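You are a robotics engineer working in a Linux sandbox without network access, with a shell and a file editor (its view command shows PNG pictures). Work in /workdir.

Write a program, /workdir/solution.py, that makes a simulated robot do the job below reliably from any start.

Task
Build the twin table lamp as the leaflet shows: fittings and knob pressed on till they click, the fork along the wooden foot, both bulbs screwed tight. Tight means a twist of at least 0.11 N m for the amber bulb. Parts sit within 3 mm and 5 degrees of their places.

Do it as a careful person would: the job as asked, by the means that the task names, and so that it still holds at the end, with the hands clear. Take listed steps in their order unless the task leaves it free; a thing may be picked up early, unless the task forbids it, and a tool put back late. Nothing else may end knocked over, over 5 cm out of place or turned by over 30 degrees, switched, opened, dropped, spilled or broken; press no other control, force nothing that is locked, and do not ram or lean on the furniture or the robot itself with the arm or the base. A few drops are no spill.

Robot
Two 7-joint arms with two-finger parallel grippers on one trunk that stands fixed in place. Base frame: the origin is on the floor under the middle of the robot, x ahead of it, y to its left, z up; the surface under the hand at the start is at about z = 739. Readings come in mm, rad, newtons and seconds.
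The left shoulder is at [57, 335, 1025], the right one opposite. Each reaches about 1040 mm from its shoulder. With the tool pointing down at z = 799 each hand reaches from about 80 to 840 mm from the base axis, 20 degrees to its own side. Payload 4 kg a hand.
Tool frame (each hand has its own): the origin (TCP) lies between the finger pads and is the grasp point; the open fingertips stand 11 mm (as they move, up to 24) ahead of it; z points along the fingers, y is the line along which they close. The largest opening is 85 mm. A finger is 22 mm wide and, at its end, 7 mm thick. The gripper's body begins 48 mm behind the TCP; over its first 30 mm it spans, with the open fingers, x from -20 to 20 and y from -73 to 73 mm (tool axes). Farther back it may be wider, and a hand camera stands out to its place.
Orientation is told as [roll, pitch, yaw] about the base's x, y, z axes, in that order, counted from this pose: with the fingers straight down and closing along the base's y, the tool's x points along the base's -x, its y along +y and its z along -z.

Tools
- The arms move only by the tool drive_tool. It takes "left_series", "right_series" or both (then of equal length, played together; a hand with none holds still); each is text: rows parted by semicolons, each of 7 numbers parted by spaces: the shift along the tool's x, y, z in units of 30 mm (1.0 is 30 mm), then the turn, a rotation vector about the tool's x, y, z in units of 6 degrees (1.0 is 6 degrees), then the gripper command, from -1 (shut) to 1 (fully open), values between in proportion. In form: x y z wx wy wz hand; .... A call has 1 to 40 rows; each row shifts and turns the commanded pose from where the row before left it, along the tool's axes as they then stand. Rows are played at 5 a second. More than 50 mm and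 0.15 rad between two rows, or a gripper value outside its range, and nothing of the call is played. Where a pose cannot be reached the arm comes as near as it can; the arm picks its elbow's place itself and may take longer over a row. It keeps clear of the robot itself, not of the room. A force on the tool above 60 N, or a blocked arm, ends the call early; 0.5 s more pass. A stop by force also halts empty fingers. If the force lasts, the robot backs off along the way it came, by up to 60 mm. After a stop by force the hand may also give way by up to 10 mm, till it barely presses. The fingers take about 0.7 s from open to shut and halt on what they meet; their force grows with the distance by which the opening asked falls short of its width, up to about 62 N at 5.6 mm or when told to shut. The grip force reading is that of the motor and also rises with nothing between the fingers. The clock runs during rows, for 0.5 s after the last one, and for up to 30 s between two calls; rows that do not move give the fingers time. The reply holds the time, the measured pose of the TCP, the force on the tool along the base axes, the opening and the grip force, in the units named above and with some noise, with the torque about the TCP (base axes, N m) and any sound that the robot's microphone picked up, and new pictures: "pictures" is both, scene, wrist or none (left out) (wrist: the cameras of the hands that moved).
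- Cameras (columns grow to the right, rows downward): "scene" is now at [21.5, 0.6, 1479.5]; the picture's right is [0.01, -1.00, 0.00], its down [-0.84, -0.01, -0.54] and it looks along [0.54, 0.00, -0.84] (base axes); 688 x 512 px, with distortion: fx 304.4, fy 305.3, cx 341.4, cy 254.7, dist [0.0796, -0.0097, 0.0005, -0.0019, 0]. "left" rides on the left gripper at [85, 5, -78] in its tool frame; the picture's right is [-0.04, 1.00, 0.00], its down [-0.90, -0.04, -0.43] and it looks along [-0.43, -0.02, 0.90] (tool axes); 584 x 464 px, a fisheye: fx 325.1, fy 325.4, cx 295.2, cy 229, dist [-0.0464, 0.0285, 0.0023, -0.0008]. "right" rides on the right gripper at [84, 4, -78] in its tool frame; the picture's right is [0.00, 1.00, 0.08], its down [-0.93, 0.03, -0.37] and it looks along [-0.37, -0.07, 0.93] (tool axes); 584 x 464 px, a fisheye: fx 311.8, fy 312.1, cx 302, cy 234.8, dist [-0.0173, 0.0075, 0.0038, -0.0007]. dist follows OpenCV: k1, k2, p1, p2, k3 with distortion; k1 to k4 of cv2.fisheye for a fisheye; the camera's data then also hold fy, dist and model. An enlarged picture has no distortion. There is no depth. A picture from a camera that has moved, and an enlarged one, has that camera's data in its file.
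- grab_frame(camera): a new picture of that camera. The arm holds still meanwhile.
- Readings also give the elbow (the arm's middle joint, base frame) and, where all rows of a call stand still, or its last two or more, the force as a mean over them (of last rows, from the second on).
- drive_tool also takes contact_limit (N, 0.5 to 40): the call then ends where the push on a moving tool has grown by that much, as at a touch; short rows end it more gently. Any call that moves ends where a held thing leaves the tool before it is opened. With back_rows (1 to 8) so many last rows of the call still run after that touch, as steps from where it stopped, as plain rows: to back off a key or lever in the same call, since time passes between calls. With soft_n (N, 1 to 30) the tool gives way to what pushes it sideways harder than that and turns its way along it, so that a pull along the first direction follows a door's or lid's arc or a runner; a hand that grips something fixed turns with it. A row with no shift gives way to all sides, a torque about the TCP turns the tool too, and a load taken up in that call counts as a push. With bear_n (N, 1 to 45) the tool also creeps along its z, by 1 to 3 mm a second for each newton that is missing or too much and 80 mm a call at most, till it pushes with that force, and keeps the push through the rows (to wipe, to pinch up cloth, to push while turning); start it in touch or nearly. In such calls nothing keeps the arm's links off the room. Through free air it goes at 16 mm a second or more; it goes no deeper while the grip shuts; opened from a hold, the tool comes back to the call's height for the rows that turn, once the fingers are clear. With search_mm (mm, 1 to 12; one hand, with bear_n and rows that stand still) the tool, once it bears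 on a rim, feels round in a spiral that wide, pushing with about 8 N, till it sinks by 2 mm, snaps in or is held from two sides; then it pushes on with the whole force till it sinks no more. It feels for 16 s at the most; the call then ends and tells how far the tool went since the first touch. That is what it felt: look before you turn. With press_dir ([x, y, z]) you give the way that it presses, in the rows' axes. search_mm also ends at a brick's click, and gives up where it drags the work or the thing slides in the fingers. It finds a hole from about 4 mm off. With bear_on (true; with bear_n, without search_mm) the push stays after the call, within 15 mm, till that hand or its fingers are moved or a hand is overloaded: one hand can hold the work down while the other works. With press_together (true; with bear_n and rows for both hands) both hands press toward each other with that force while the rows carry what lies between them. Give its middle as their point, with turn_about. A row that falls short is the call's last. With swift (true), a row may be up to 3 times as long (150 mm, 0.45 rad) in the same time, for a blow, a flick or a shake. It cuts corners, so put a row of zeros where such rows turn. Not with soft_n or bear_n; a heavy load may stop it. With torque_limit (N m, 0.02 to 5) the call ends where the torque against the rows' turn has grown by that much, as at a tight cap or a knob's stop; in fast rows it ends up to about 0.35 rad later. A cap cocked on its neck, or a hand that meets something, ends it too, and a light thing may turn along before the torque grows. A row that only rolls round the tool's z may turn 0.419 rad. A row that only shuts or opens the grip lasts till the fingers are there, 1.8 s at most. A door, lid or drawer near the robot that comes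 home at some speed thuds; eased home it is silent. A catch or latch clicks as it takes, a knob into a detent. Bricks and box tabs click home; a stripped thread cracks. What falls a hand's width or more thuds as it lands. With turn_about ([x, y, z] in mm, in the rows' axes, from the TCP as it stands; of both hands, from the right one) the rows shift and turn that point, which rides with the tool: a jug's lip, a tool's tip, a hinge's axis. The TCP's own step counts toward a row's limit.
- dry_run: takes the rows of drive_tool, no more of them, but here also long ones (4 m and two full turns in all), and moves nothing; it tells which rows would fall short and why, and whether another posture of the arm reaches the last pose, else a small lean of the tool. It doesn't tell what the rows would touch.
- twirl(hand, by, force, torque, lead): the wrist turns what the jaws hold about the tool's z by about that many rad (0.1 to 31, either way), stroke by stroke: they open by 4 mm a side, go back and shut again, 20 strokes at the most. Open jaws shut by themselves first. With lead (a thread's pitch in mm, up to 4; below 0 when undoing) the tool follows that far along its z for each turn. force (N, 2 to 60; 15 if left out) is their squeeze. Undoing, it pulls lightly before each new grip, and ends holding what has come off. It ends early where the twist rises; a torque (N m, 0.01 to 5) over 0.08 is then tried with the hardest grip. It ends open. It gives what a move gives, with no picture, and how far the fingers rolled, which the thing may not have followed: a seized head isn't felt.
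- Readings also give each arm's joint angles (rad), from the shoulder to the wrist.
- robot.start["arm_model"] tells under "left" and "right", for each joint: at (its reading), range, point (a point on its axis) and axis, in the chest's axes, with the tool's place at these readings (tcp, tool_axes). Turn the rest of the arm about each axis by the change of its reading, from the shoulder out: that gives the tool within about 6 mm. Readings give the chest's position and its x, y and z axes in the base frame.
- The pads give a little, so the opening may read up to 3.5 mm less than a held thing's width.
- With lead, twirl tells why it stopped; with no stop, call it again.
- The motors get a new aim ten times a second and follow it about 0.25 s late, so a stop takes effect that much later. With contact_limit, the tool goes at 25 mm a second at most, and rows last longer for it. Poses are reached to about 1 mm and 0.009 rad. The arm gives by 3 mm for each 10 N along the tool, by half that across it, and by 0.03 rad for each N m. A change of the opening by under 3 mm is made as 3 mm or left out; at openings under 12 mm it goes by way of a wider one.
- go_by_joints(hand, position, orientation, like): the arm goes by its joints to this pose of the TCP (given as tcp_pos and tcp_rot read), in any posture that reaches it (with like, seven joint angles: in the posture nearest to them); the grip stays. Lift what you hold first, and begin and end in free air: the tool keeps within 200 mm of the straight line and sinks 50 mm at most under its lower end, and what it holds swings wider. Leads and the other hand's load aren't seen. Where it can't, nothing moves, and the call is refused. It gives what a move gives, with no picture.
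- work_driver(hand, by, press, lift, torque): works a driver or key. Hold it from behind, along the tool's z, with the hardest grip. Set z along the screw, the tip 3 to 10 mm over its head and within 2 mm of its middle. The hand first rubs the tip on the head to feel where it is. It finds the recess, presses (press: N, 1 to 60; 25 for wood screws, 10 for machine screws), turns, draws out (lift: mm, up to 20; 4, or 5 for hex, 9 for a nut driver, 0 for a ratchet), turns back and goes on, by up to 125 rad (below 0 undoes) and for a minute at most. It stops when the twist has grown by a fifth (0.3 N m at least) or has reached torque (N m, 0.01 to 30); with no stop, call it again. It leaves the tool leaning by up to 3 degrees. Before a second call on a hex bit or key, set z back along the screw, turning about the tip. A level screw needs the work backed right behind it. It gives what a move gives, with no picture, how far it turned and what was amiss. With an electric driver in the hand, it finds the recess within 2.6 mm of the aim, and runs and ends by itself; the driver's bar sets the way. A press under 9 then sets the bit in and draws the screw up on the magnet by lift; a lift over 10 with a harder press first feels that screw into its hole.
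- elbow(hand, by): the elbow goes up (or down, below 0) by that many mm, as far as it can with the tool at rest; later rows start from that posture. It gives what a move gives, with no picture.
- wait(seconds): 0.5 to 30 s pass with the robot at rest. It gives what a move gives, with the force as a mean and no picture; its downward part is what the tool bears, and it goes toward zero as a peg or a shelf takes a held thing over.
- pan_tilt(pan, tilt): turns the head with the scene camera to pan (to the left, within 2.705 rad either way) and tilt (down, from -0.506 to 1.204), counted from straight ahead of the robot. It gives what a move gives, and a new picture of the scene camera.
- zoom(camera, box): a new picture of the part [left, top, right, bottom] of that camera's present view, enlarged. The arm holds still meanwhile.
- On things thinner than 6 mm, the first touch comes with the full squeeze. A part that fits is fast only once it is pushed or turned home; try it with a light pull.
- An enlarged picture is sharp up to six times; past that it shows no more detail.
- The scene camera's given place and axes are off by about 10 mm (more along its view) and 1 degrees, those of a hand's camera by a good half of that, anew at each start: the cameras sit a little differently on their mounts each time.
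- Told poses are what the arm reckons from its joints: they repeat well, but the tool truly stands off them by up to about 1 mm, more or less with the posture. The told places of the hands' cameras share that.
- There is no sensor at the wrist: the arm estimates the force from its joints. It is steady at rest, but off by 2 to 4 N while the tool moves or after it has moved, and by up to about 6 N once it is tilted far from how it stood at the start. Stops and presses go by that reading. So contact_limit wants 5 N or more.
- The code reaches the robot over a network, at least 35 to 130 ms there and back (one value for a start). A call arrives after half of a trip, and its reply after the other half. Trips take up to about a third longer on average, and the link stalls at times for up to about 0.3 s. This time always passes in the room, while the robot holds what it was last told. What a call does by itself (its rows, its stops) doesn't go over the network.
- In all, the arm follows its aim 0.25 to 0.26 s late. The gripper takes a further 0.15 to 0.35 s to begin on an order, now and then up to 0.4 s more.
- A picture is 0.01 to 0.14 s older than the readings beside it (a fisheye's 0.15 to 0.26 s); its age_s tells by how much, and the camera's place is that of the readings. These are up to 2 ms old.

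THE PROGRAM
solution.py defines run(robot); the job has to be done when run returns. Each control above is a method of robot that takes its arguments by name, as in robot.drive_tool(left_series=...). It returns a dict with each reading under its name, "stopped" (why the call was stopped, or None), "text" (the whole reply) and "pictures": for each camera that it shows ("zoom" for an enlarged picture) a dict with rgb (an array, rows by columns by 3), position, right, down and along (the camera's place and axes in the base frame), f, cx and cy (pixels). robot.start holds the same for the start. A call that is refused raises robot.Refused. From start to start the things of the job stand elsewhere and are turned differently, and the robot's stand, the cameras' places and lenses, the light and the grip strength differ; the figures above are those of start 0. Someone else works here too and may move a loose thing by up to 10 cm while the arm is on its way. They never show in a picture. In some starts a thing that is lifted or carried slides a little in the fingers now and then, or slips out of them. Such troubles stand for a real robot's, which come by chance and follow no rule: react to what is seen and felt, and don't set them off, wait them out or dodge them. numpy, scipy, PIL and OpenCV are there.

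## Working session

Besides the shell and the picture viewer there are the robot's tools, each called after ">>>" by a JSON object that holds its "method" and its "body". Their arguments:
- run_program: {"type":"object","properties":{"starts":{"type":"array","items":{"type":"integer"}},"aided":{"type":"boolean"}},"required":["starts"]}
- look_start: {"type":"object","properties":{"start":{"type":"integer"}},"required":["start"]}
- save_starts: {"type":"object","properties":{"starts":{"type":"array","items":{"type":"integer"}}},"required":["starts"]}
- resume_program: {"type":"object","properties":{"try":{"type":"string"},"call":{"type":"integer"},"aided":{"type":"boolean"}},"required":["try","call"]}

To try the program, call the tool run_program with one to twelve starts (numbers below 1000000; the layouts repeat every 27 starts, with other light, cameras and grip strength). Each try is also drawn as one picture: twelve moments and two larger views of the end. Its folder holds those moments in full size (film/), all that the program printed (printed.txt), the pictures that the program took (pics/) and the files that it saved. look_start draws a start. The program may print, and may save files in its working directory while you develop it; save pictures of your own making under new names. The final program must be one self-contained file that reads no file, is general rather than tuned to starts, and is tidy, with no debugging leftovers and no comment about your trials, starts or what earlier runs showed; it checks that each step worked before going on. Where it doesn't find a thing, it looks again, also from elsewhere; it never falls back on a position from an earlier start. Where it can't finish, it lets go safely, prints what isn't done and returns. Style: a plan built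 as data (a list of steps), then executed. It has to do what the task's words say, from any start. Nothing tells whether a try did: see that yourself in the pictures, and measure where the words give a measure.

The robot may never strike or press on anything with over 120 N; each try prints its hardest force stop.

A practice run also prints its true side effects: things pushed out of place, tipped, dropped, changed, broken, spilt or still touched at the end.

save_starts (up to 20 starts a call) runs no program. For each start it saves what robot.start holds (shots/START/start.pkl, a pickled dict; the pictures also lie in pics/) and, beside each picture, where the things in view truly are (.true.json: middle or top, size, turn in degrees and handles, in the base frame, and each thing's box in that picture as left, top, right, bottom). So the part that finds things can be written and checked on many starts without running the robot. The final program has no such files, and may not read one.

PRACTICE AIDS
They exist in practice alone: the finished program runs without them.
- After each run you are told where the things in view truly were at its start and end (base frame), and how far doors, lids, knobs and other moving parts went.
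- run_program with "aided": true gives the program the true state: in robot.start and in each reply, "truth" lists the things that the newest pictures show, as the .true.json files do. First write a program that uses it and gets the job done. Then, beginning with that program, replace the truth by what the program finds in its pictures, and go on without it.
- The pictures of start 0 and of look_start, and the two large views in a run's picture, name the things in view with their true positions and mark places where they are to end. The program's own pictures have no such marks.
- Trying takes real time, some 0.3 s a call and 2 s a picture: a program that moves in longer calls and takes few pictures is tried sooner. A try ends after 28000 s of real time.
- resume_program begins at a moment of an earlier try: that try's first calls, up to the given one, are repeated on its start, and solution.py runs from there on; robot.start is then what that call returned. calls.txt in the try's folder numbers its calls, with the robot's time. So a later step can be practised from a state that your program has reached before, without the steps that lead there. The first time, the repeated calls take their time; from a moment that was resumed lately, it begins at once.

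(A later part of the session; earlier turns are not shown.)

View /tmp/m.png

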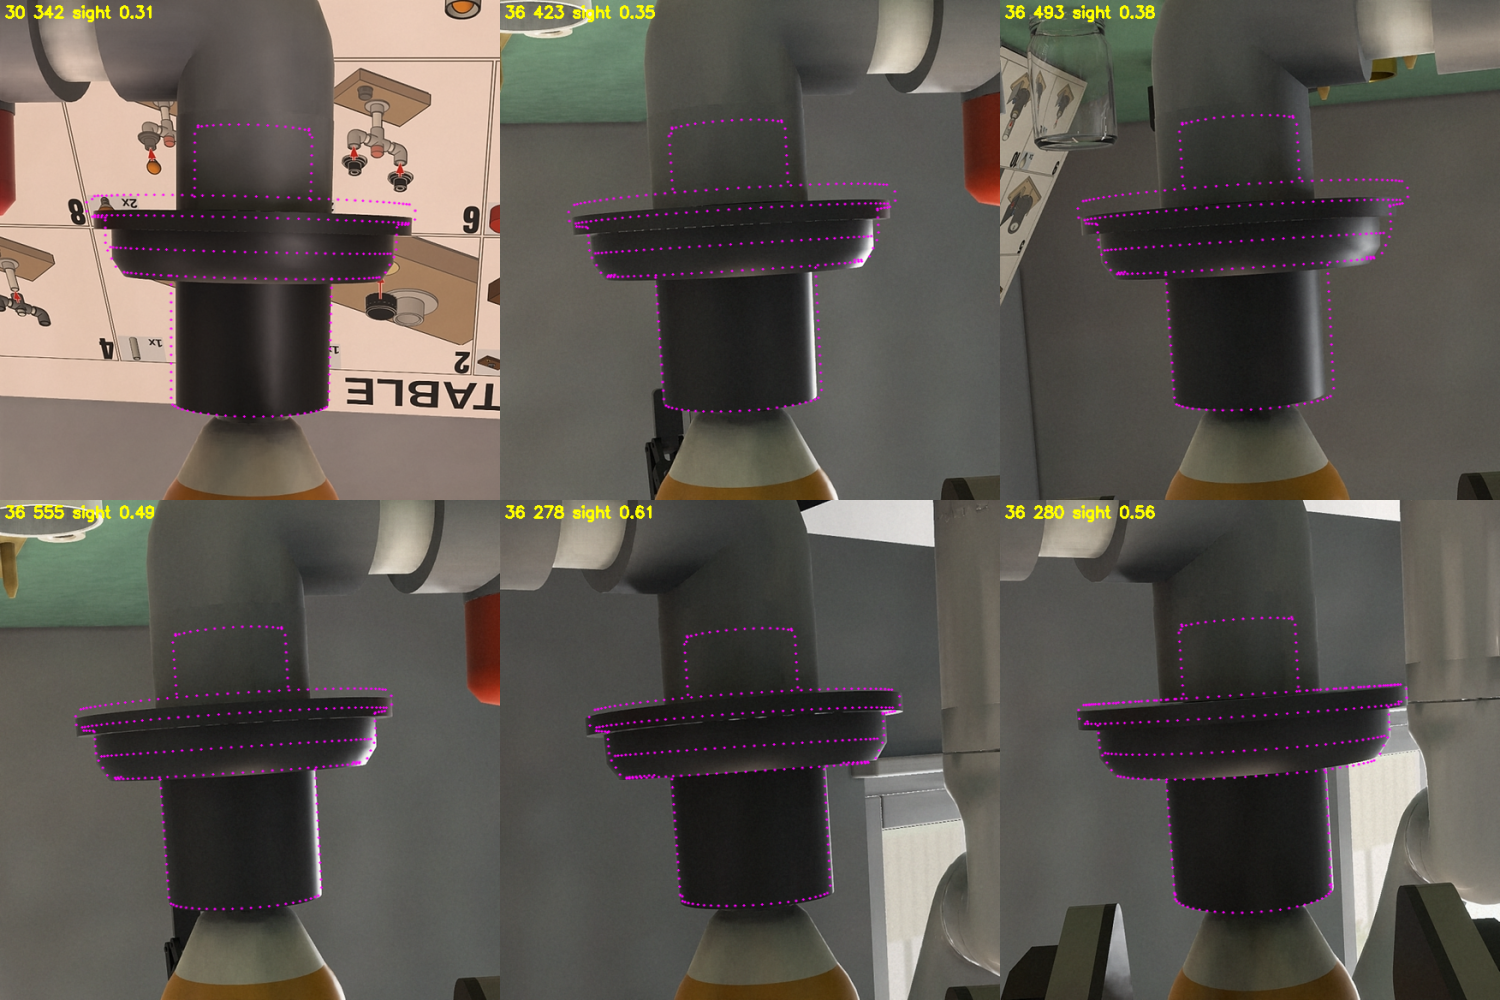

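```bash
cd /workdir && wc -l src/*.py && cat src/00_head.py src/05_plan.py && cat src/80_builder.py
```

```text
   17 src/00_head.py
   30 src/05_plan.py
   88 src/10_geometry.py
  202 src/20_solids.py
   58 src/25_parts.py
  128 src/30_view.py
  125 src/40_fit.py
  102 src/45_search.py
   67 src/47_calibrate.py
   50 src/50_hand.py
  221 src/60_robot.py
  178 src/65_bench.py
  204 src/70_planner.py
  464 src/80_builder.py
 1934 total
"""Builds the twin table lamp: knob, stem, fork, cap, two holders, two bulbs, two shades.

Lengths are in mm, angles in rad, forces in N. Poses are 4 x 4 matrices in the base frame.
"""
import copy
import itertools
import re
from dataclasses import dataclass
from functools import cached_property, lru_cache

import cv2
import numpy as np
from scipy import ndimage
from scipy.optimize import least_squares
from scipy.spatial import ConvexHull
from scipy.spatial.transform import Rotation

# ---------------------------------------------------------------- the plan

@dataclass(frozen=True)
class Step:
    action: str         # the method of Builder that does the step
    name: str           # the part's name in the lamp; its last word is the part's kind
    onto: str = ""      # the part that takes it
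    seat: tuple = ()    # where its bottom ends, in that part's frame
    depth: float = 0.0  # how far it goes down from the mouth of its seat

    @property
    def kind(self):
        return self.name.split()[-1]


PLAN = [
    Step("press_on", "knob", "foot", (58, -28, 35.3), 11.7),
    Step("press_on", "stem", "foot", (0, 12, 37), 20),
    Step("press_on", "fork", "stem", (0, 0, 60), 20),
    Step("press_on", "cap", "fork", (0, 0, 50), 11),
    Step("press_on", "first holder", "fork", (62, 0, 54.3), 13.7),
    Step("press_on", "second holder", "fork", (-62, 0, 54.3), 13.7),
    Step("screw_in", "first bulb", "first holder", (0, 0, 32), 16),
    Step("screw_in", "second bulb", "second holder", (0, 0, 32), 16),
    Step("set_on", "first shade", "first holder", (0, 0, 17), 73),
    Step("set_on", "second shade", "second holder", (0, 0, 17), 73),
    Step("straighten", "fork"),
]


# ---------------------------------------------------------------- doing the steps

TABLE_GUESS = 739.0
STATIONS = [(440, 320, 0.1), (570, 330, 0.4), (720, 320, 0.45), (720, 80, 0.45), (570, 90, 0.4), (410, 80, 0.3)]
CIRCUIT = [(2.4, 0, 0), (1.2, 0.1, 0.45), (1.2, 0.1, -0.4), (0, 0.45, 0), (-1.2, 0.1, 0.4), (-1.2, 0.1, -0.45),
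           (-2.4, 0.15, 0)]
ATTEMPTS = 6
NECK = 28.0               # the height on a bulb down to which the turning fingers reach
THREAD = 13.5             # how far a bulb turns till it is home
SNUG, TIGHT = 0.06, 0.16  # twists in N m; the job asks for 0.11


class Builder:
    """Looks, takes the parts and fits them."""

    def __init__(self, robot):
        self.rig = Rig(robot)
        self.bench = self.planner = None
        self.rolled = 0.0  # how far the present bulb has been turned

    # ---- moving and looking

    def travel(self, arm, pose):
        """Takes an arm to the pose through free air, with the other one parked unless it holds the lamp."""
        for other in self.rig.arms:
            if other is not arm and not other.hold:
                self.park(other)
        self.move(arm, pose)

    def park(self, arm):
        if length(arm.position - arm.parking[:3, 3]) > 15:
            self.move(arm, arm.parking)
            arm.untwist()

    def move(self, arm, pose):
        waypoints = self.planner.route(arm, arm.pose, pose, arm.hold) if self.planner else [pose]
        if not waypoints:
            raise Trouble(f"the {arm.hand} arm has no clear way")
        arm.go(*waypoints, step=30 if arm.hold else 45)

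    def tour(self, arm, poses):
        """Wide pictures from as many of the poses as the arm can get to."""
        arm.asked_gap, views = WIDEST, []
        for pose in poses:
            if np.isfinite(arm.strain(pose)) and (not self.planner or self.planner.is_roomy(arm, pose)):
                self.travel(arm, pose)
                views.append(arm.look_wide())
        return views

    def look_over_table(self, outward):
        return [view for arm in self.rig.arms for view in self.tour(arm, [
            tool_pose([x, arm.side * (y + outward), TABLE_GUESS + 300], arm.side * np.pi, (0, -lean))
            for x, y, lean in STATIONS])]

    def look_round(self, arm, point, distance):
        """Pictures of a point from all sides: the circuit lists the hand's roll and its outward and sideways lean."""
        bearing = heading(point - arm.shoulder)
        out, sideways = ring(bearing + np.array([0, np.pi / 2]))
        turns = [tool_pose([0, 0, 0], bearing + np.pi + roll, out * aside - sideways * ahead) for roll, ahead, aside in CIRCUIT]
        poses = [shift(point - apply(turned @ arm.mount, Z * distance)) @ turned for turned in turns]
        return self.tour(arm, [arm.raised(pose, max(pose[2, 3], TABLE_GUESS + 155)) for pose in poses])

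    def get_bearings(self, outward):
        """Finds the foot, calibrates both hand cameras on it, and takes stock."""
        views, shape = self.look_over_table(outward), SHAPES["foot"].scaled(0.97)
        learn_table_colour(views, TABLE_GUESS)
        rough, merit = rough_foot(shape, Volume(views, TABLE_GUESS))
        if merit < CREDIBLE:
            raise Trouble("the foot is not to be seen")
        for arm in self.rig.arms[::-1]:
            views += self.look_round(arm, apply(rough, shape.middle), 260)
            arm.go(arm.raised(arm.pose, TABLE_GUESS + 260))
        found = calibrate(shape, rough, views)
        if found is None:
            raise Trouble("the pictures of the foot disagree")
        bench = Bench(found[0], 0.97 * found[1])
        bench.update(Volume(views, bench.table), PLAN[0])
        self.bench, self.planner = bench, Planner(self.rig, bench)

    def take_stock(self, step, outward):
        views = self.look_over_table(outward)
        for arm in self.rig.arms[::-1]:
            views += self.look_round(arm, np.array([560, arm.side * (100 + outward), self.bench.table]), 380)
        self.bench.update(Volume(views, self.bench.table), step)

    def sight(self, arm, part, guess):
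        """A part's pose, measured from near by."""
        view = arm.look(apply(guess, part.shape.middle), part.shape.radius + 12)
        pose, merit = part.locate(guess, [view], self.bench.things(part), 1.5 if part.kind == "fork" else 0.3)
        if merit < CREDIBLE:
            raise Trouble(f"the {part.kind} is not where it was")
        return pose

    def sight_load(self, arm):
        """Measures how the part sits in the fingers; returns how far that is from what was thought."""
        hold, tool = arm.hold, arm.pose
        shape, thought = hold.part.shape, tool @ hold.held
        view = arm.look(apply(thought, shape.middle), shape.radius + 10)
        plane = [unit(np.cross(apply(thought, shape.middle) - view.eye, tool[:3, 1])), 0.2 * tool[:3, 1]]
        moves = freedom(1.5, 1, 1.5, 0.01, 0.04, 0.03 * (hold.part.kind == "fork"), axes=tool)
        pose, merit = locate(shape, [thought], [view], moves, span=4, plane=plane)
        if merit < 0.55:
            pinch = apply(tool, Z * (fingertip(hold.width) - PAD_DEPTH))
            guesses = [shift(-Z * sunk) @ turn(tool[:3, 1] * by, pinch) @ thought
                       for sunk in (0, 4, 8) for by in spaced(-0.4, 0.4, 0.08)]
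            pose, merit = best_of([(pose, merit), locate(shape, guesses, [view], 2 * moves, span=8, plane=plane)])
        if merit < CREDIBLE:
            raise Trouble(f"the {hold.part.kind} does not show in the fingers as it should")
        hold.held = inverse(tool) @ pose
        return length(pose[:3, 3] - thought[:3, 3])

    def sight_seat(self, arm, step, views):
        """Adds a picture of the step's seat to the views; returns the seat's pose by all of them."""
        owner = self.bench.lamp[step.onto]
        views.append(arm.look(self.mouth(step), 40))
        if arm.hold:
            views[-1].screens.append((arm.hold.part.shape, arm.pose @ arm.hold.held))
        screens = self.bench.things(owner, *self.bench.loose)
        pose, merit = locate(owner.shape, [owner.pose], views, freedom(4, 4, 0.7, 0, 0, 0), screens, span=8)
        if merit < CREDIBLE:
            raise Trouble(f"the {step.onto} is not where it was")
        return self.bench.seat(step, pose)

    def sight_lamp(self):
        """Measures from above how foot and fork stand."""
        middle = self.bench.lamp["fork"].middle
        arm = min(self.rig.arms, key=lambda arm: abs(length(arm.shoulder - middle) - 580))
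        bearing = heading(middle - arm.shoulder)
        turned = tool_pose([0, 0, 0], bearing + np.pi, -0.4 * ring(np.array(bearing + np.pi / 2)))
        arm.asked_gap = WIDEST
        self.travel(arm, arm.raised(shift(middle - apply(turned @ arm.mount, Z * 290)) @ turned, middle[2] + 185))
        if not self.bench.follow_lamp([arm.look(middle, 170)]):
            raise Trouble("the lamp is not where it was")

    def mouth(self, step):
        return self.bench.seat(step)[:3, 3] + Z * min(step.depth, 15)

    # ---- taking and putting down

    def take(self, way):
        """Closes the fingers on a part."""
        arm, hold, part = way.arm, way.hold, way.hold.part
        arm.asked_gap = hold.opening
        self.planner.missed.append(way.pick)
        self.travel(arm, hover(arm, way.pick))
        pose = self.sight(arm, part, way.pick @ hold.held)
        arm.go(backed(hold.tool(pose), LIFT))
        pose = self.sight(arm, part, pose)
        if arm.feel(hold.tool(pose)):
            raise Trouble(f"the fingers met something on their way to the {part.kind}")
        arm.settle(hold.tool(pose))
        hold.held = inverse(arm.pose) @ pose
        arm.open_to(0)
        if abs(arm.gap - hold.width) > 4:
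            arm.open_to(hold.opening)
            raise Trouble(f"the fingers did not close on the {part.kind}")
        arm.hold = hold
        self.planner.missed.pop()

    def take_up(self, way):
        self.take(way)
        way.arm.go(shift(Z * LIFT) @ way.arm.pose, step=10)
        self.sight_load(way.arm)

    def let_go(self, arm):
        arm.open_to(arm.hold.opening)
        self.back_off(arm)

    @staticmethod
    def back_off(arm):
        arm.go(backed(arm.pose, LIFT), hover(arm, arm.pose), step=15)

    def placing(self, arm, goals, lift, most_lean):
        """The tool's best pose for putting what it holds at one of the goals, or None."""
        for way in self.planner.placings(Way(0, arm, arm.hold, arm.pose), goals, lift, most_lean)[:10]:
            route = self.planner.route(arm, arm.pose, shift(Z * lift) @ way.place, arm.hold)
            if route and arm.can_follow([*route, way.place]):
                return way.place
        return None

    def put_down(self, arm):
        """Puts the held part on a free spot of the table, as near to upright as it goes."""
        part = arm.hold.part
        for tilt in table_tilts(part.kind):
            tool = self.placing(arm, self.bench.resting_poses(part, tilt), LIFT, 1.25)
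            if tool is not None:
                goal = tool @ arm.hold.held
                self.travel(arm, shift(Z * LIFT) @ tool)
                arm.feel(shift(-Z * 2) @ tool, limit=5)
                part.pose = goal
                return self.let_go(arm)
        raise Trouble(f"there is no place to put the {part.kind} down")

    def slide_lamp(self, crowded=()):
        """Slides the lamp by its middle to where the hands have more room and reach."""
        self.clear_hands()
        slide = self.bench.better_stand(crowded)
        handles = [part for part in self.bench.lamp.values() if part.kind in ("stem", "fork", "cap")]
        way = self.planner.first_feasible(by_cost(sum(map(self.planner.picks, handles), [])))
        if slide is None or not way:
            raise Trouble("the lamp stands badly and cannot be moved")
        self.take(way)
        start = way.arm.position
        way.arm.feel(shift(slide) @ way.arm.pose, limit=25)
        self.bench.move(self.bench.lamp.values(), shift((way.arm.position - start) * [1, 1, 0]))
        self.let_go(way.arm)
        if self.bench.crown:
            self.sight_lamp()

    def seated_poses(self, step, seat):
        """The poses that the part may have in its seat."""
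        if step.kind == "fork":
            return [shift(seat[:3, 3]) @ turn(Z * (heading(self.bench.lamp["foot"].pose[:3, 0]) + yaw)) for yaw in (0, np.pi)]
        return [shift(seat[:3, 3]) @ turn(Z * yaw) for yaw in ROUND]

    def entry(self, step):
        """The goals of a step, the height from which the part comes down, and how far the tool may lean."""
        return (self.seated_poses(step, self.bench.seat(step)), step.depth * self.bench.scale + 10,
                1.25 if step.kind == "bulb" else 0.6)

    def fetch(self, step):
        """Takes up a part so that it can go into its seat; one that lies badly is put down better first."""
        for _ in range(4):
            parts = [part for part in self.bench.loose if part.kind == step.kind]
            if not parts:
                raise Trouble(f"no {step.kind} is to be seen")
            self.clear_hands()
            picks = {part: self.planner.picks(part) for part in parts}
            way = self.planner.transfer(by_cost(sum(picks.values(), [])), *self.entry(step))
            if way:
                self.take_up(way)
                return way.arm
            detours = (self.planner.transfer(picks[part], self.bench.resting_poses(part, tilt), LIFT, 1.2)
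                       for tilt in table_tilts(step.kind) for part in parts)
            way = next(filter(None, detours), None)
            if way:
                self.take_up(way)
                self.put_down(way.arm)
            else:
                self.slide_lamp(parts)
        raise Trouble(f"no hand can take the {step.kind} to its seat")

    # ---- fitting

    def line_up(self, arm, step):
        """Brings the held part right over the mouth of its seat; returns the seat's measured pose."""
        goals, lift, most_lean = self.entry(step)
        tool = self.placing(arm, goals, lift, most_lean + 0.15)
        if tool is None:
            raise Trouble(f"the {step.kind} cannot get to its seat as it is held")
        self.travel(arm, self.planner.vantage(arm, shift(Z * lift) @ tool, self.mouth(step)))
        self.sight_load(arm)
        views = []
        seat = self.sight_seat(arm, step, views)
        for _ in range(3):
            arm.go(self.over_seat(arm, step, seat, lift), step=20)
            if self.sight_load(arm) < 1.5:
                break
        seat = self.sight_seat(arm, step, views)
        arm.go(self.over_seat(arm, step, seat, lift - 6))
        arm.settle(self.over_seat(arm, step, seat, lift - 6))
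        return seat

    def over_seat(self, arm, step, seat, height):
        """The nearest pose of the tool at which the held part stands upright over the seat."""
        now = arm.pose @ arm.hold.held
        goal = shift(seat[:3, 3] - now[:3, 3]) @ turn(swing(now[:3, 2], Z), now[:3, 3]) @ now
        if step.kind == "fork":
            goal = max(self.seated_poses(step, seat), key=lambda pose: pose[:3, 0] @ now[:3, 0])
        return shift(Z * height) @ arm.hold.tool(goal)

    @staticmethod
    def left_to_go(arm, seat):
        return (arm.pose @ arm.hold.held)[2, 3] - seat[2, 3]

    def enter(self, arm, step, within):
        """Leads the held part into its seat till it is within so many mm of home; returns the seat's pose."""
        for _ in range(3):
            seat = self.line_up(arm, step)
            start = arm.pose
            arm.feel(shift(-Z * (self.left_to_go(arm, seat) + 1.5)) @ start, limit=6)
            for force, options in ((20 if step.action == "press_on" else 9, {}), (9, {"search_mm": 3})):
                if within < self.left_to_go(arm, seat) < 25:
                    arm.bear(force, **options)
                    arm.bear(1)
            if self.left_to_go(arm, seat) < within:
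                return seat
            arm.go(shift(Z * 6) @ start, step=10)
        raise Trouble(f"the {step.kind} does not go into its seat")

    def leave_in_seat(self, arm, step, seat):
        """Lets the part go; returns how far above home it is then seen to stand."""
        part = self.bench.lamp[step.name] = arm.hold.part
        self.bench.loose = [other for other in self.bench.loose if other is not part]
        part.pose = shift(Z * max(self.left_to_go(arm, seat), 0)) @ seat
        self.let_go(arm)
        return self.check_seat(arm, step, seat)

    def check_seat(self, arm, step, seat):
        part = self.bench.lamp[step.name]
        pose, merit = self.bench.in_seat(step, seat, [arm.look(part.middle, part.shape.radius + 12)])
        if merit < CREDIBLE:
            raise Trouble(f"the {step.name} does not show in its seat")
        part.pose[:3, :3] = pose[:3, :3]
        return pose[2, 3] - seat[2, 3]

    def press(self, arm, forces):
        """Pushes down harder and harder till there is a click, then eases off."""
        for force in forces:
            if not self.rig.clicked:
                arm.bear(force)
        arm.bear(1)

    def press_on(self, step):
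        """Presses a part into its seat till it clicks: as it is held, and if need be with the shut fingertips."""
        if step.name not in self.bench.lamp:
            arm, self.rig.clicked = self.fetch(step), False
            seat = self.enter(arm, step, step.depth * self.bench.scale - 3)
            self.press(arm, (14, 22))
            self.leave_in_seat(arm, step, seat)
        if not self.rig.clicked:
            self.press_with_fingertips(step)
        self.bench.lamp[step.name].pose[2, 3] = self.bench.seat(step)[2, 3]

    def press_with_fingertips(self, step):
        part, home = self.bench.lamp[step.name], self.bench.seat(step)[2, 3]
        self.clear_hands()
        way = self.planner.first_feasible(self.planner.from_above(part, part.shape.top, 0, (0, 0.15, 0.3)))
        if not way:
            raise Trouble(f"no hand can press on the {step.name}")
        if not self.come_down(way, part, gap=0, beyond=10 + part.pose[2, 3] - home):
            raise Trouble(f"the fingers did not meet the {step.name}")
        self.press(way.arm, (25, 35, 45, 54))
        proud = (way.arm.pose @ way.hold.held)[2, 3] - home
        self.back_off(way.arm)
        if not self.rig.clicked and abs(proud) > 2 + PAD_HALF_WIDTH * angle(way.pick[:3, 2], -Z):
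            raise Trouble(f"the {step.name} has not clicked home")

    def come_down(self, way, guide, gap, beyond=0):
        """Lowers a hand on to the lamp, aiming by the guide; tells whether it touched something."""
        arm, way.arm.asked_gap = way.arm, gap
        self.travel(arm, hover(arm, way.pick))
        tool = shift((self.sight(arm, guide, guide.pose) - guide.pose)[:3, 3]) @ way.pick
        arm.go(shift(Z * 30) @ tool)
        arm.settle(shift(Z * 30) @ tool)
        return arm.feel(shift(-Z * beyond) @ tool)

    def set_on(self, step):
        """Sets a shade over its bulb on to the holder."""
        if step.name in self.bench.lamp:
            if self.bench.lamp[step.name].pose[2, 3] - self.bench.seat(step)[2, 3] < 3:
                return
            self.bench.loose.append(self.bench.lamp.pop(step.name))
        arm = self.fetch(step)
        if self.leave_in_seat(arm, step, self.enter(arm, step, 2.5)) > 3:
            raise Trouble(f"the {step.name} does not sit on its holder")

    def screw_in(self, step):
        """Stands a bulb in its socket and turns it tight; if the holder turns along, the other hand steadies it."""
        if not self.ways_to_turn(step):
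            self.slide_lamp()
        if step.name not in self.bench.lamp:
            arm = self.fetch(step)
            self.leave_in_seat(arm, step, self.enter(arm, step, 11 * self.bench.scale))
        if not (self.turn_bulb(step, self.ways_to_turn(step)) or self.turn_bulb(step, self.steady_holder(step))):
            raise Trouble(f"the {step.name} does not get tight")

    def steady_holder(self, step):
        """Pinches the holder from the side, camera down; returns the ways in which the other hand can turn."""
        for _ in range(3):
            turns = self.ways_to_turn(step)
            pinches = self.planner.picks(self.bench.lamp[step.onto], (-70, 70))
            pinch = self.planner.first_feasible(
                [way for way in pinches if way.pick[2, 0] < 0 and any(other.arm is not way.arm for other in turns)])
            if pinch:
                self.take(pinch)
                return [way for way in turns if way.arm is not pinch.arm]
            self.slide_lamp()
        raise Trouble(f"no hand can steady the {step.onto}")

    def ways_to_turn(self, step):
        self.clear_hands()
        bulb = self.bench.lamp.get(step.name) or Part(step.kind, self.bench.shapes[step.kind], self.bench.seat(step))
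        return self.planner.from_above(bulb, NECK * self.bench.scale, 40)

    def turn_bulb(self, step, ways):
        """Runs a bulb down till it is snug and gives it a short last twist; tells whether it is home and tight."""
        way = self.planner.first_feasible(ways)
        if not way:
            raise Trouble(f"no hand can turn the {step.name}")
        if self.come_down(way, self.bench.lamp[step.onto], way.hold.opening):
            raise Trouble(f"the fingers met something on their way to the {step.name}")
        arm = way.arm
        for torque, end in ((SNUG, THREAD + 2), (TIGHT, THREAD)):
            if self.rolled < THREAD - 2:
                self.rolled += arm.twirl(end - self.rolled, torque)[0]
        _, tight = arm.twirl(0.4, TIGHT)
        self.back_off(arm)
        arm.unwind()
        home = self.rolled > THREAD - 2 or self.check_seat(arm, step, self.sight_seat(arm, step, [])) < 3
        way.hold.part.pose = self.bench.seat(step)
        self.clear_hands()
        self.sight_lamp()
        return tight and home

    def straighten(self, step):
        """Sees whether the fork still lies along the foot, and swings it back by a shade if not."""
        foot, fork = self.bench.lamp["foot"], self.bench.lamp[step.name]
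        for _ in range(4):
            self.sight_lamp()
            twist = wrap(heading(fork.pose[:3, 0]) - heading(foot.pose[:3, 0]), np.pi)
            if abs(twist) < np.radians(1.5):
                return
            self.clear_hands()
            shades = [part for part in self.bench.crown if part.kind == "shade"]
            way = self.planner.first_feasible(by_cost(sum(map(self.planner.picks, shades), [])))
            if not way:
                break
            self.take(way)
            way.arm.feel(turn(Z * -twist, fork.pose[:3, 3]) @ way.arm.pose, limit=25)
            self.let_go(way.arm)
        raise Trouble("the fork does not lie along the foot")

    # ---- the whole job

    def clear_hands(self):
        """Puts down whatever is held and takes both hands out of the way."""
        for arm in sorted(self.rig.arms, key=lambda arm: (bool(arm.hold), arm.position[2])):
            if arm.hold and arm.hold.part in self.bench.lamp.values():
                self.let_go(arm)
            elif arm.hold:
                self.put_down(arm)
            elif self.planner and not self.planner.is_roomy(arm, arm.pose):
                self.back_off(arm)
            self.park(arm)

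    def carry_out(self, step):
        """Does a step; after trouble it clears the hands, looks over the table anew and tries again."""
        self.rig.clicked, self.rolled = False, 0.0
        for attempt in range(ATTEMPTS):
            outward = (0, 0, 200, -60)[attempt % 4]
            try:
                self.clear_hands()
                if not self.bench:
                    self.get_bearings(outward)
                elif attempt:
                    self.take_stock(step, outward)
                getattr(self, step.action)(step)
                return True
            except Trouble as trouble:
                print(f"{step.name}: {trouble}")
        return False


def run(robot):
    builder = Builder(robot)
    for arm in builder.rig.arms:
        arm.unwind()
    undone = list(itertools.dropwhile(builder.carry_out, PLAN))
    try:
        builder.clear_hands()
    except Trouble as trouble:
        print(f"The hands are not clear: {trouble}")
    print("Not done: " + ", ".join(f"{step.action} {step.name}" for step in undone) if undone else "The lamp is built.")
```

```bash
cd /workdir && cat src/60_robot.py src/65_bench.py
```

```text
# ---------------------------------------------------------------- the robot

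DOWN = np.diag([-1.0, 1.0, -1.0, 1.0])


class Trouble(Exception):
    """A step did not go as it should."""


def tool_pose(position, yaw, lean=(0, 0)):
    return shift(position) @ turn([lean[0], lean[1], 0]) @ turn(Z * yaw) @ DOWN


def zoom_box(picture, rays):
    """The box, in a camera's plain picture, that holds the rays (given in the camera's axes)."""
    matrix = np.array([[picture["f"], 0, picture["cx"]], [0, picture.get("fy", picture["f"]), picture["cy"]], [0, 0, 1]])
    project = cv2.fisheye.projectPoints if picture.get("model") == "fisheye" else cv2.projectPoints
    bending = np.array(picture.get("dist", np.zeros(4)), float)
    pixels = project(np.array(rays, float)[:, None], np.zeros(3), np.zeros(3), matrix, bending)[0][:, 0]
    size = np.array(picture["rgb"].shape[1::-1])
    low = np.clip(pixels.min(0), 0, size - 40)
    return [round(float(v)) for v in (*low, *np.clip(pixels.max(0), low + 40, size))]


def cone(direction, spread):
    """Four rays that stand off a direction (in a camera's axes) by an angle."""
    direction = unit(direction)
    return [direction + sign * np.tan(spread) * unit(np.cross(direction, axis)) for axis in (X, Y) for sign in (-1, 1)]


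class Arm:
    """One arm with its gripper and its camera."""

    def __init__(self, rig, hand):
        self.rig, self.hand, self.side = rig, hand, 1 if hand == "left" else -1
        start = rig.robot.start
        model = start["arm_model"][hand]
        shoulder, elbow, wrist = np.array(model["point"])[[1, 3, 5]]
        self.shoulder = np.array(start["chest position"]) + shoulder @ np.array(start["chest axes"])
        self.upper, self.fore, self.last = length(elbow - shoulder), length(wrist - elbow), length(model["tcp"] - wrist)
        self.lens, self.plain = Lens(), start["pictures"][hand]
        self.told_mount = inverse(self.pose) @ told_pose(self.plain)
        self.reach = self.upper + self.fore - 8
        self.parking = tool_pose([470, self.side * 560, 1020], self.side * np.pi)
        self.asked_gap, self.hold = WIDEST, None

    def reading(self, name):
        return np.array(self.rig.readings[f"{self.hand}_{name}"], float)

    @property
    def pose(self):
        axes = Rotation.from_euler("xyz", self.reading("tcp_rot")).as_matrix()
        return frame(*axes.T, self.reading("tcp_pos")) @ DOWN

    @property
    def position(self):
        return self.reading("tcp_pos")

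    @property
    def gap(self):
        return float(self.reading("finger_gap"))

    @property
    def mount(self):
        """The camera's true pose in the tool frame."""
        return self.told_mount @ self.lens.fix

    def wrist(self, pose):
        return pose[:3, 3] - self.last * pose[:3, 2]

    def easy_yaw(self, pose):
        """The yaw at which the last joint is in the middle of its range."""
        return heading(self.wrist(pose) - self.shoulder) + self.side * np.pi

    def coordinates(self, pose):
        """Position, yaw and lean of a pose, with the yaw on the branch that the last joint can take."""
        lean, middle = swing(-Z, pose[:3, 2]), self.easy_yaw(pose)
        return np.array([*pose[:3, 3], middle + wrap(heading(-(turn(-lean) @ pose)[:3, 0]) - middle), *lean[:2]])

    def reaches(self, pose):
        """Whether the wrist is in reach and clear of the trunk and the other arm."""
        wrist = self.wrist(pose)
        return 290 < length(wrist - self.shoulder) < self.reach and wrist[0] > 220 and self.side * wrist[1] > -230

    def strain(self, pose):
        """How awkward a pose is: 0 if it is easy, infinite if the joints cannot take it."""
        if not self.reaches(pose):
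            return np.inf
        span = self.wrist(pose) - self.shoulder
        far, out = length(span), unit(span)
        along = (self.upper ** 2 - self.fore ** 2 + far ** 2) / (2 * far)
        elbow = out * along + unit(Z - out * out[2]) * np.sqrt(self.upper ** 2 - along ** 2)
        forearm = unit(span - elbow)
        inward = np.cross(forearm, pose[:3, 2]) @ unit(np.cross(Z, out))
        roll = abs(self.coordinates(pose)[3] - self.easy_yaw(pose))
        if roll > 2.6 or angle(forearm, pose[:3, 2]) > 1.95 or elbow[:2] @ unit(span[:2]) < 25:
            return np.inf
        return max(0, far - self.reach + 50) / 25 + max(0, roll - 1.8) + 0.1 * roll + 4 * max(0, 0.4 - inward)

    def raised(self, pose, height):
        """The pose at another height, drawn toward the shoulder as far as the arm's length demands."""
        pose = shift(Z * (height - pose[2, 3])) @ pose
        span = self.wrist(pose) - self.shoulder
        excess = length(span[:2]) - np.sqrt(max((self.reach - 12) ** 2 - span[2] ** 2, 0))
        return shift(-unit(span * [1, 1, 0]) * max(excess, 0)) @ pose

    def line(self, start, end, step, swivel, eased=False):
        """Poses from start (left out) to end, at most step and swivel apart."""
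        a, b = self.coordinates(start), self.coordinates(end)
        if length(rotation_vector(inverse(start) @ end)) < 0.1:
            b[3] = a[3] + wrap(b[3] - a[3])
        span = max(length((b - a)[:3]) / step, (abs(b - a)[3] + length((b - a)[4:])) / swivel, 1e-3)
        count = int(np.ceil(span)) + (2 if eased and span > 0.3 else 0)
        pace = np.minimum(np.minimum(np.arange(1, count + 1), np.arange(count, 0, -1)), 3 if eased else 1)
        return [tool_pose(c[:3], c[3], c[4:]) for c in a + np.outer(np.cumsum(pace) / pace.sum(), b - a)]

    def path(self, waypoints, step, swivel, eased=False):
        return [pose for a, b in zip(waypoints, waypoints[1:]) for pose in self.line(a, b, step, swivel, eased)]

    def series(self, poses):
        """The rows that take the tool from where it is through the poses."""
        steps = [inverse(a) @ b for a, b in zip([self.pose, *poses], poses)]
        grip = np.clip(2 * self.asked_gap / WIDEST - 1, -1, 1)
        rows = [[*step[:3, 3] / 30, *np.degrees(rotation_vector(step)) / 6, grip] for step in steps]
        return {f"{self.hand}_series": "; ".join(" ".join(f"{v:.5f}" for v in row) for row in rows)}

    def can_follow(self, waypoints):
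        try:
            reply = self.rig.call("dry_run", **self.series(self.path([self.pose, *waypoints], 300, 0.7)))
        except Trouble:
            return False
        return "fall short" not in reply["text"]

    def drive(self, poses, **options):
        reply = self.rig.call("drive_tool", **self.series(poses), **options)
        if self.hold and ("left the tool" in (reply["stopped"] or "") or self.gap < self.hold.width / 2):
            kind, self.hold = self.hold.part.kind, None
            raise Trouble(f"the {kind} slipped out of the fingers")
        return reply

    def go(self, *waypoints, step=40):
        """Moves through free air, in straight lines through the waypoints."""
        poses = self.path([self.pose, *waypoints], step, 0.125, True) + [waypoints[-1]]
        for chunk in np.array_split(np.array(poses), (len(poses) + 39) // 40):
            stopped = self.drive(list(chunk))["stopped"]
            off = inverse(self.pose) @ chunk[-1]
            if stopped or length(off[:3, 3]) > 9 or length(rotation_vector(off)) > 0.024:
                raise Trouble(f"the {self.hand} arm stopped short: {stopped or 'out of reach'}")

    def feel(self, pose, limit=8):
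        """Moves slowly to the pose; tells whether a touch ended the move."""
        return bool(self.drive(self.line(self.pose, pose, 3, 0.03, True)[:40], contact_limit=limit)["stopped"])

    def bear(self, force, **options):
        """Pushes straight down; past 45 N the arm's own springiness adds the rest."""
        self.drive([self.pose] * 6, bear_n=min(force, 45), press_dir=(-self.pose[2, :3]).tolist(), **options)
        if force > 45 and not self.rig.clicked:
            self.drive([shift(-Z * depth) @ self.pose for depth in spaced(0, 0.35 * (force - 45), 0.7)])

    def settle(self, pose):
        """Takes out what a move has left over."""
        for _ in range(2):
            off = pose[:3, 3] - self.position
            if length(off) > 1.0:
                self.go(shift(off - 0.3 * unit(off)) @ self.pose)

    def unwind(self):
        """Rolls the last joint away from the end of its range."""
        joint = self.reading("joint angles")[6]
        by = self.side * (np.clip(joint, -1.8, 1.8) - joint)
        if abs(by) > 0.05:
            self.drive([self.pose @ turn(Z * roll) for roll in spaced(0, by, 0.14)[1:]])

    def untwist(self):
        """Goes back to the elbow-up posture if the shoulder or the wrist has flipped over."""
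        joints = self.reading("joint angles")
        if max(abs(joints[[0, 2, 4]])) > 1.5 or min(joints[[1, 5]]) < 0:
            self.rig.call("go_by_joints", hand=self.hand, position=self.position.tolist(),
                          orientation=self.reading("tcp_rot").tolist(), like=[-0.5 * self.side, 0.4, 0, 1.4, 0, 1.3, 0])

    def twirl(self, by, torque):
        """Screws in what lies between the fingers; returns how far they rolled and whether the torque was reached."""
        reply = self.rig.call("twirl", hand=self.hand, by=by, force=10, torque=torque, lead=2.8)
        return reply["fingers rolled"], "twist" in (reply["stopped"] or "")

    def open_to(self, gap):
        self.asked_gap, self.hold = min(gap, WIDEST), None
        self.drive([self.pose] * 3)

    def look(self, point, radius):
        """An enlarged picture of a ball about the point."""
        direction = apply(inverse(self.pose @ self.mount), point)
        return self.picture(cone(direction, np.arctan(radius / length(direction))))

    def look_wide(self):
        return self.picture(cone(Z - 0.05 * Y, 0.72))

    def picture(self, rays):
        reply = self.rig.call("zoom", camera=self.hand, box=zoom_box(self.plain, rays))
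        fingers = [(finger_shape(round(arm.gap)), arm.pose) for arm in self.rig.arms if arm is self or arm.hold]
        return View(reply["pictures"]["zoom"], self.lens, fingers)


class Rig:
    """The robot, with its newest readings and whether it has heard a part click home."""

    def __init__(self, robot):
        self.robot, self.readings = robot, dict(robot.start)
        self.clicked = False
        self.arms = [Arm(self, "left"), Arm(self, "right")]

    def call(self, name, **arguments):
        try:
            reply = getattr(self.robot, name)(**arguments)
        except self.robot.Refused as refusal:
            raise Trouble(f"{name} was refused: {refusal}") from refusal
        self.readings.update(reply)
        self.clicked |= bool(re.search(r"heard:.*snap", reply["text"]))
        return reply


# ---------------------------------------------------------------- what is known of the table

HANDY = np.array([440, 0])  # where both arms reach best


@dataclass(eq=False)
class Part:
    kind: str
    shape: Shape
    pose: np.ndarray

    @property
    def middle(self):
        return apply(self.pose, self.shape.middle)

    @property
    def tilt(self):
        return np.degrees(angle(self.pose[:3, 2], Z))

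    @property
    def has_heading(self):
        """Whether a turn about the vertical changes its looks."""
        return self.kind in ("foot", "fork") or 5 < self.tilt < 175

    def locate(self, guess, views, screens, rise):
        """Its pose by new pictures, near the guessed one and at most about rise higher or lower, and the merit."""
        guesses = swivelled(self.shape, guess, Z, (0, -0.1, 0.1) if self.has_heading else (0,))
        return locate(self.shape, guesses, views, freedom(4, 4, rise, 0, 0, 0.2 * self.has_heading), screens)


class Bench:
    """The lamp as far as it is built, the loose parts, and a map of everything else."""

    def __init__(self, foot, scale):
        self.table, self.scale = foot[2, 3], scale
        self.shapes = {kind: shape.scaled(scale) for kind, shape in SHAPES.items()}
        self.lamp = {"foot": Part("foot", self.shapes["foot"], foot)}
        self.loose = []
        self.clutter = self.corner = None

    def things(self, *without):
        return [(part.shape, part.pose) for part in [*self.lamp.values(), *self.loose] if part not in without]

    def seat(self, step, owner=None):
        """Where the step's part belongs, given the pose of the part that takes it."""
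        return (self.lamp[step.onto].pose if owner is None else owner) @ shift(np.array(step.seat) * self.scale)

    def in_seat(self, step, seat, views):
        """The pose of a part that stands in the seat, home or not, and the merit of that."""
        guesses = [shift(Z * rise) @ seat for rise in spaced(0, min(step.depth, 20), 4)]
        moves = freedom(1, 1, 3, 0.05, 0.05, 0.1 * (step.kind == "fork"))
        pose, merit = locate(self.shapes[step.kind], guesses, views, moves, self.things(self.lamp.get(step.name)), 3)
        return shift([*seat[:2, 3], pose[2, 3]]) @ turn(Z * heading(pose[:3, 0])), merit

    @property
    def crown(self):
        """The fork and all that it carries."""
        return [part for name, part in self.lamp.items() if name not in ("foot", "knob", "stem")]

    def follow(self, parts, pivots, views, screens=()):
        """Finds how a group of parts has turned about one of the pivots; returns the merit."""
        anchor = parts[0].pose
        group = joined((part.shape, inverse(anchor) @ part.pose) for part in parts)
        guesses = [turn(Z * by, pivot.middle) @ anchor for pivot in pivots for by in spaced(-0.6, 0.6, 0.06)]
        pose, merit = locate(group, guesses, views, freedom(3, 3, 0, 0, 0, 0.1), screens, span=9)
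        if merit > CREDIBLE:
            self.move(parts, pose @ inverse(anchor))
        return merit

    def follow_lamp(self, views):
        """Finds how fork and foot have turned about the stem or a holder; tells whether both were found."""
        crown, stem = self.crown, self.lamp["stem"]
        base = [part for part in self.lamp.values() if part not in crown]
        merit = self.follow(crown, [stem, *(part for part in crown if part.kind == "holder")], views)
        self.move(base, shift((self.lamp["fork"].pose - stem.pose)[:3, 3] * [1, 1, 0]))
        return min(merit, self.follow(base, [stem], views, self.things(*base))) > CREDIBLE

    def find_lamp(self, volume):
        """Looks for the lamp where it was, and else all over the table."""
        foot = self.lamp["foot"]

        def fit(guess):
            screens = [(shape, guess @ inverse(foot.pose) @ at) for shape, at in self.things(foot, *self.loose)]
            return foot.locate(guess, volume.views_of(apply(guess, 48 * Z)), screens, 0)

        pose, merit = fit(foot.pose)
        found = volume.find("foot", foot.shape, [])[0] if merit < 0.5 else None
        if found is not None:
            guesses = swivelled(foot.shape, shift(Z * (self.table - found[2, 3])) @ found, Z, (0, np.pi))
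            pose, merit = best_of([(pose, merit), *map(fit, guesses)])
        if merit < CREDIBLE:
            raise Trouble("the foot is not to be seen")
        self.move(self.lamp.values(), pose @ inverse(foot.pose))
        if self.crown:
            self.follow(self.crown, [self.lamp["stem"]], volume.views_of(self.lamp["fork"].middle))

    @staticmethod
    def move(parts, motion):
        for part in parts:
            part.pose = motion @ part.pose

    def update(self, volume, step):
        """Takes stock anew; the step is the one that is under way."""
        self.find_lamp(volume)
        if step.onto:
            seat = self.seat(step)
            pose, merit = self.in_seat(step, seat, volume.views_of(apply(seat, self.shapes[step.kind].middle)))
            self.lamp.pop(step.name, None)
            if merit > CREDIBLE:
                self.lamp[step.name] = Part(step.kind, self.shapes[step.kind], pose)
        self.find_loose(volume)
        self.map_clutter(volume)

    def find_loose(self, volume):
        self.loose = []
        wanted = [step.kind for step in PLAN if step.onto and step.name not in self.lamp]
        for kind in sorted(wanted, key=list(REST_TILTS).index):
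            shape = self.shapes[kind]
            pose, merit = volume.find(kind, shape, self.things())
            if merit > CREDIBLE:
                above = shape.lowest(pose) - self.table
                self.loose.append(Part(kind, shape, shift(-Z * above * (above < 5)) @ pose))

    def map_clutter(self, volume):
        """Maps how far each place is from whatever is no part of the lamp."""
        heights, self.corner = volume.heights(), volume.corner
        for part in [*self.lamp.values(), *self.loose]:
            cells = np.round((apply(part.pose, part.shape.skin(3)[0]) - self.corner)[:, 1::-1] / Volume.CELL)
            outside = cv2.fillConvexPoly(np.ones(heights.shape, np.uint8), cv2.convexHull(cells.astype(np.int32)), 0)
            ground = max(part.shape.lowest(part.pose) - self.table - 2, 0)
            margin = 45 if ground > 5 and part in self.loose and part.kind != "fork" else 8
            under = ndimage.distance_transform_edt(outside) * Volume.CELL < margin
            heights[under] = np.minimum(heights[under], ground)
        levels = np.arange(64, dtype=np.float32)[:, None, None]
        free = np.uint8((levels + 0.5) * Volume.CELL > np.minimum(heights, 285))
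        flat = np.minimum([cv2.distanceTransform(layer, cv2.DIST_L2, 0) for layer in free], 1000) ** 2
        squares = np.dstack([(flat + (levels - level) ** 2).min(0) for level in levels])
        self.clutter = (np.sqrt(squares) - 0.5) * Volume.CELL

    def clutter_distance(self, points):
        return ndimage.map_coordinates(self.clutter, ((points - self.corner) / Volume.CELL).T, order=1, mode="nearest")

    def room(self, points, *without):
        """How far the points lie from the clutter and from all parts but the given ones."""
        return np.min([self.clutter_distance(points),
                       *(shape.distance(apply(inverse(pose), points)) for shape, pose in self.things(*without))], 0)

    def better_stand(self, crowded):
        """A short, free slide that takes the lamp away from the crowded parts and toward the robot, or None."""
        points = np.vstack([apply(part.pose, part.shape.skin(7)[0]) for part in self.lamp.values()])
        options = [(None, -np.inf)]
        for slide in 45 * ring(ROUND):
            now, *later = (self.room(points + share * slide, *self.lamp.values()).min() for share in (0, 0.3, 0.6, 1))
            if min(later) > min(now - 1, 10):
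                gaps = [length((points + slide - part.middle)[:, :2]).min() for part in crowded]
                far = length((self.lamp["foot"].middle + slide)[:2] - HANDY)
                options.append((slide, min(gaps, default=0) - far / 3))
        return best_of(options)[0]

    def free_spots(self, part):
        """Roomy places on the table within easy reach of both arms, best first."""
        spots = grid(spaced(320, 620, 15), spaced(-300, 300, 15), [self.table + 10])
        room = self.room(spots, part)
        worth = np.minimum(room - part.shape.radius, 80) - length(spots[:, :2] - HANDY) / 8
        worth[room < part.shape.radius + 10] = -np.inf
        for _ in range(3):
            if np.isfinite(worth.max()):
                best = spots[worth.argmax()]
                worth[length(spots - best) < 120] = -np.inf
                yield best

    def resting_poses(self, part, tilt):
        """Poses in which the part could be put down at that tilt."""
        poses = [shift(spot) @ turn(Z * yaw) @ turn(X * np.radians(way)) @ shift(-part.shape.middle)
                 for spot in self.free_spots(part) for yaw in ROUND[::2] for way in {tilt, -tilt}]
        return [shift(Z * (self.table - part.shape.lowest(pose))) @ pose for pose in poses]
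```

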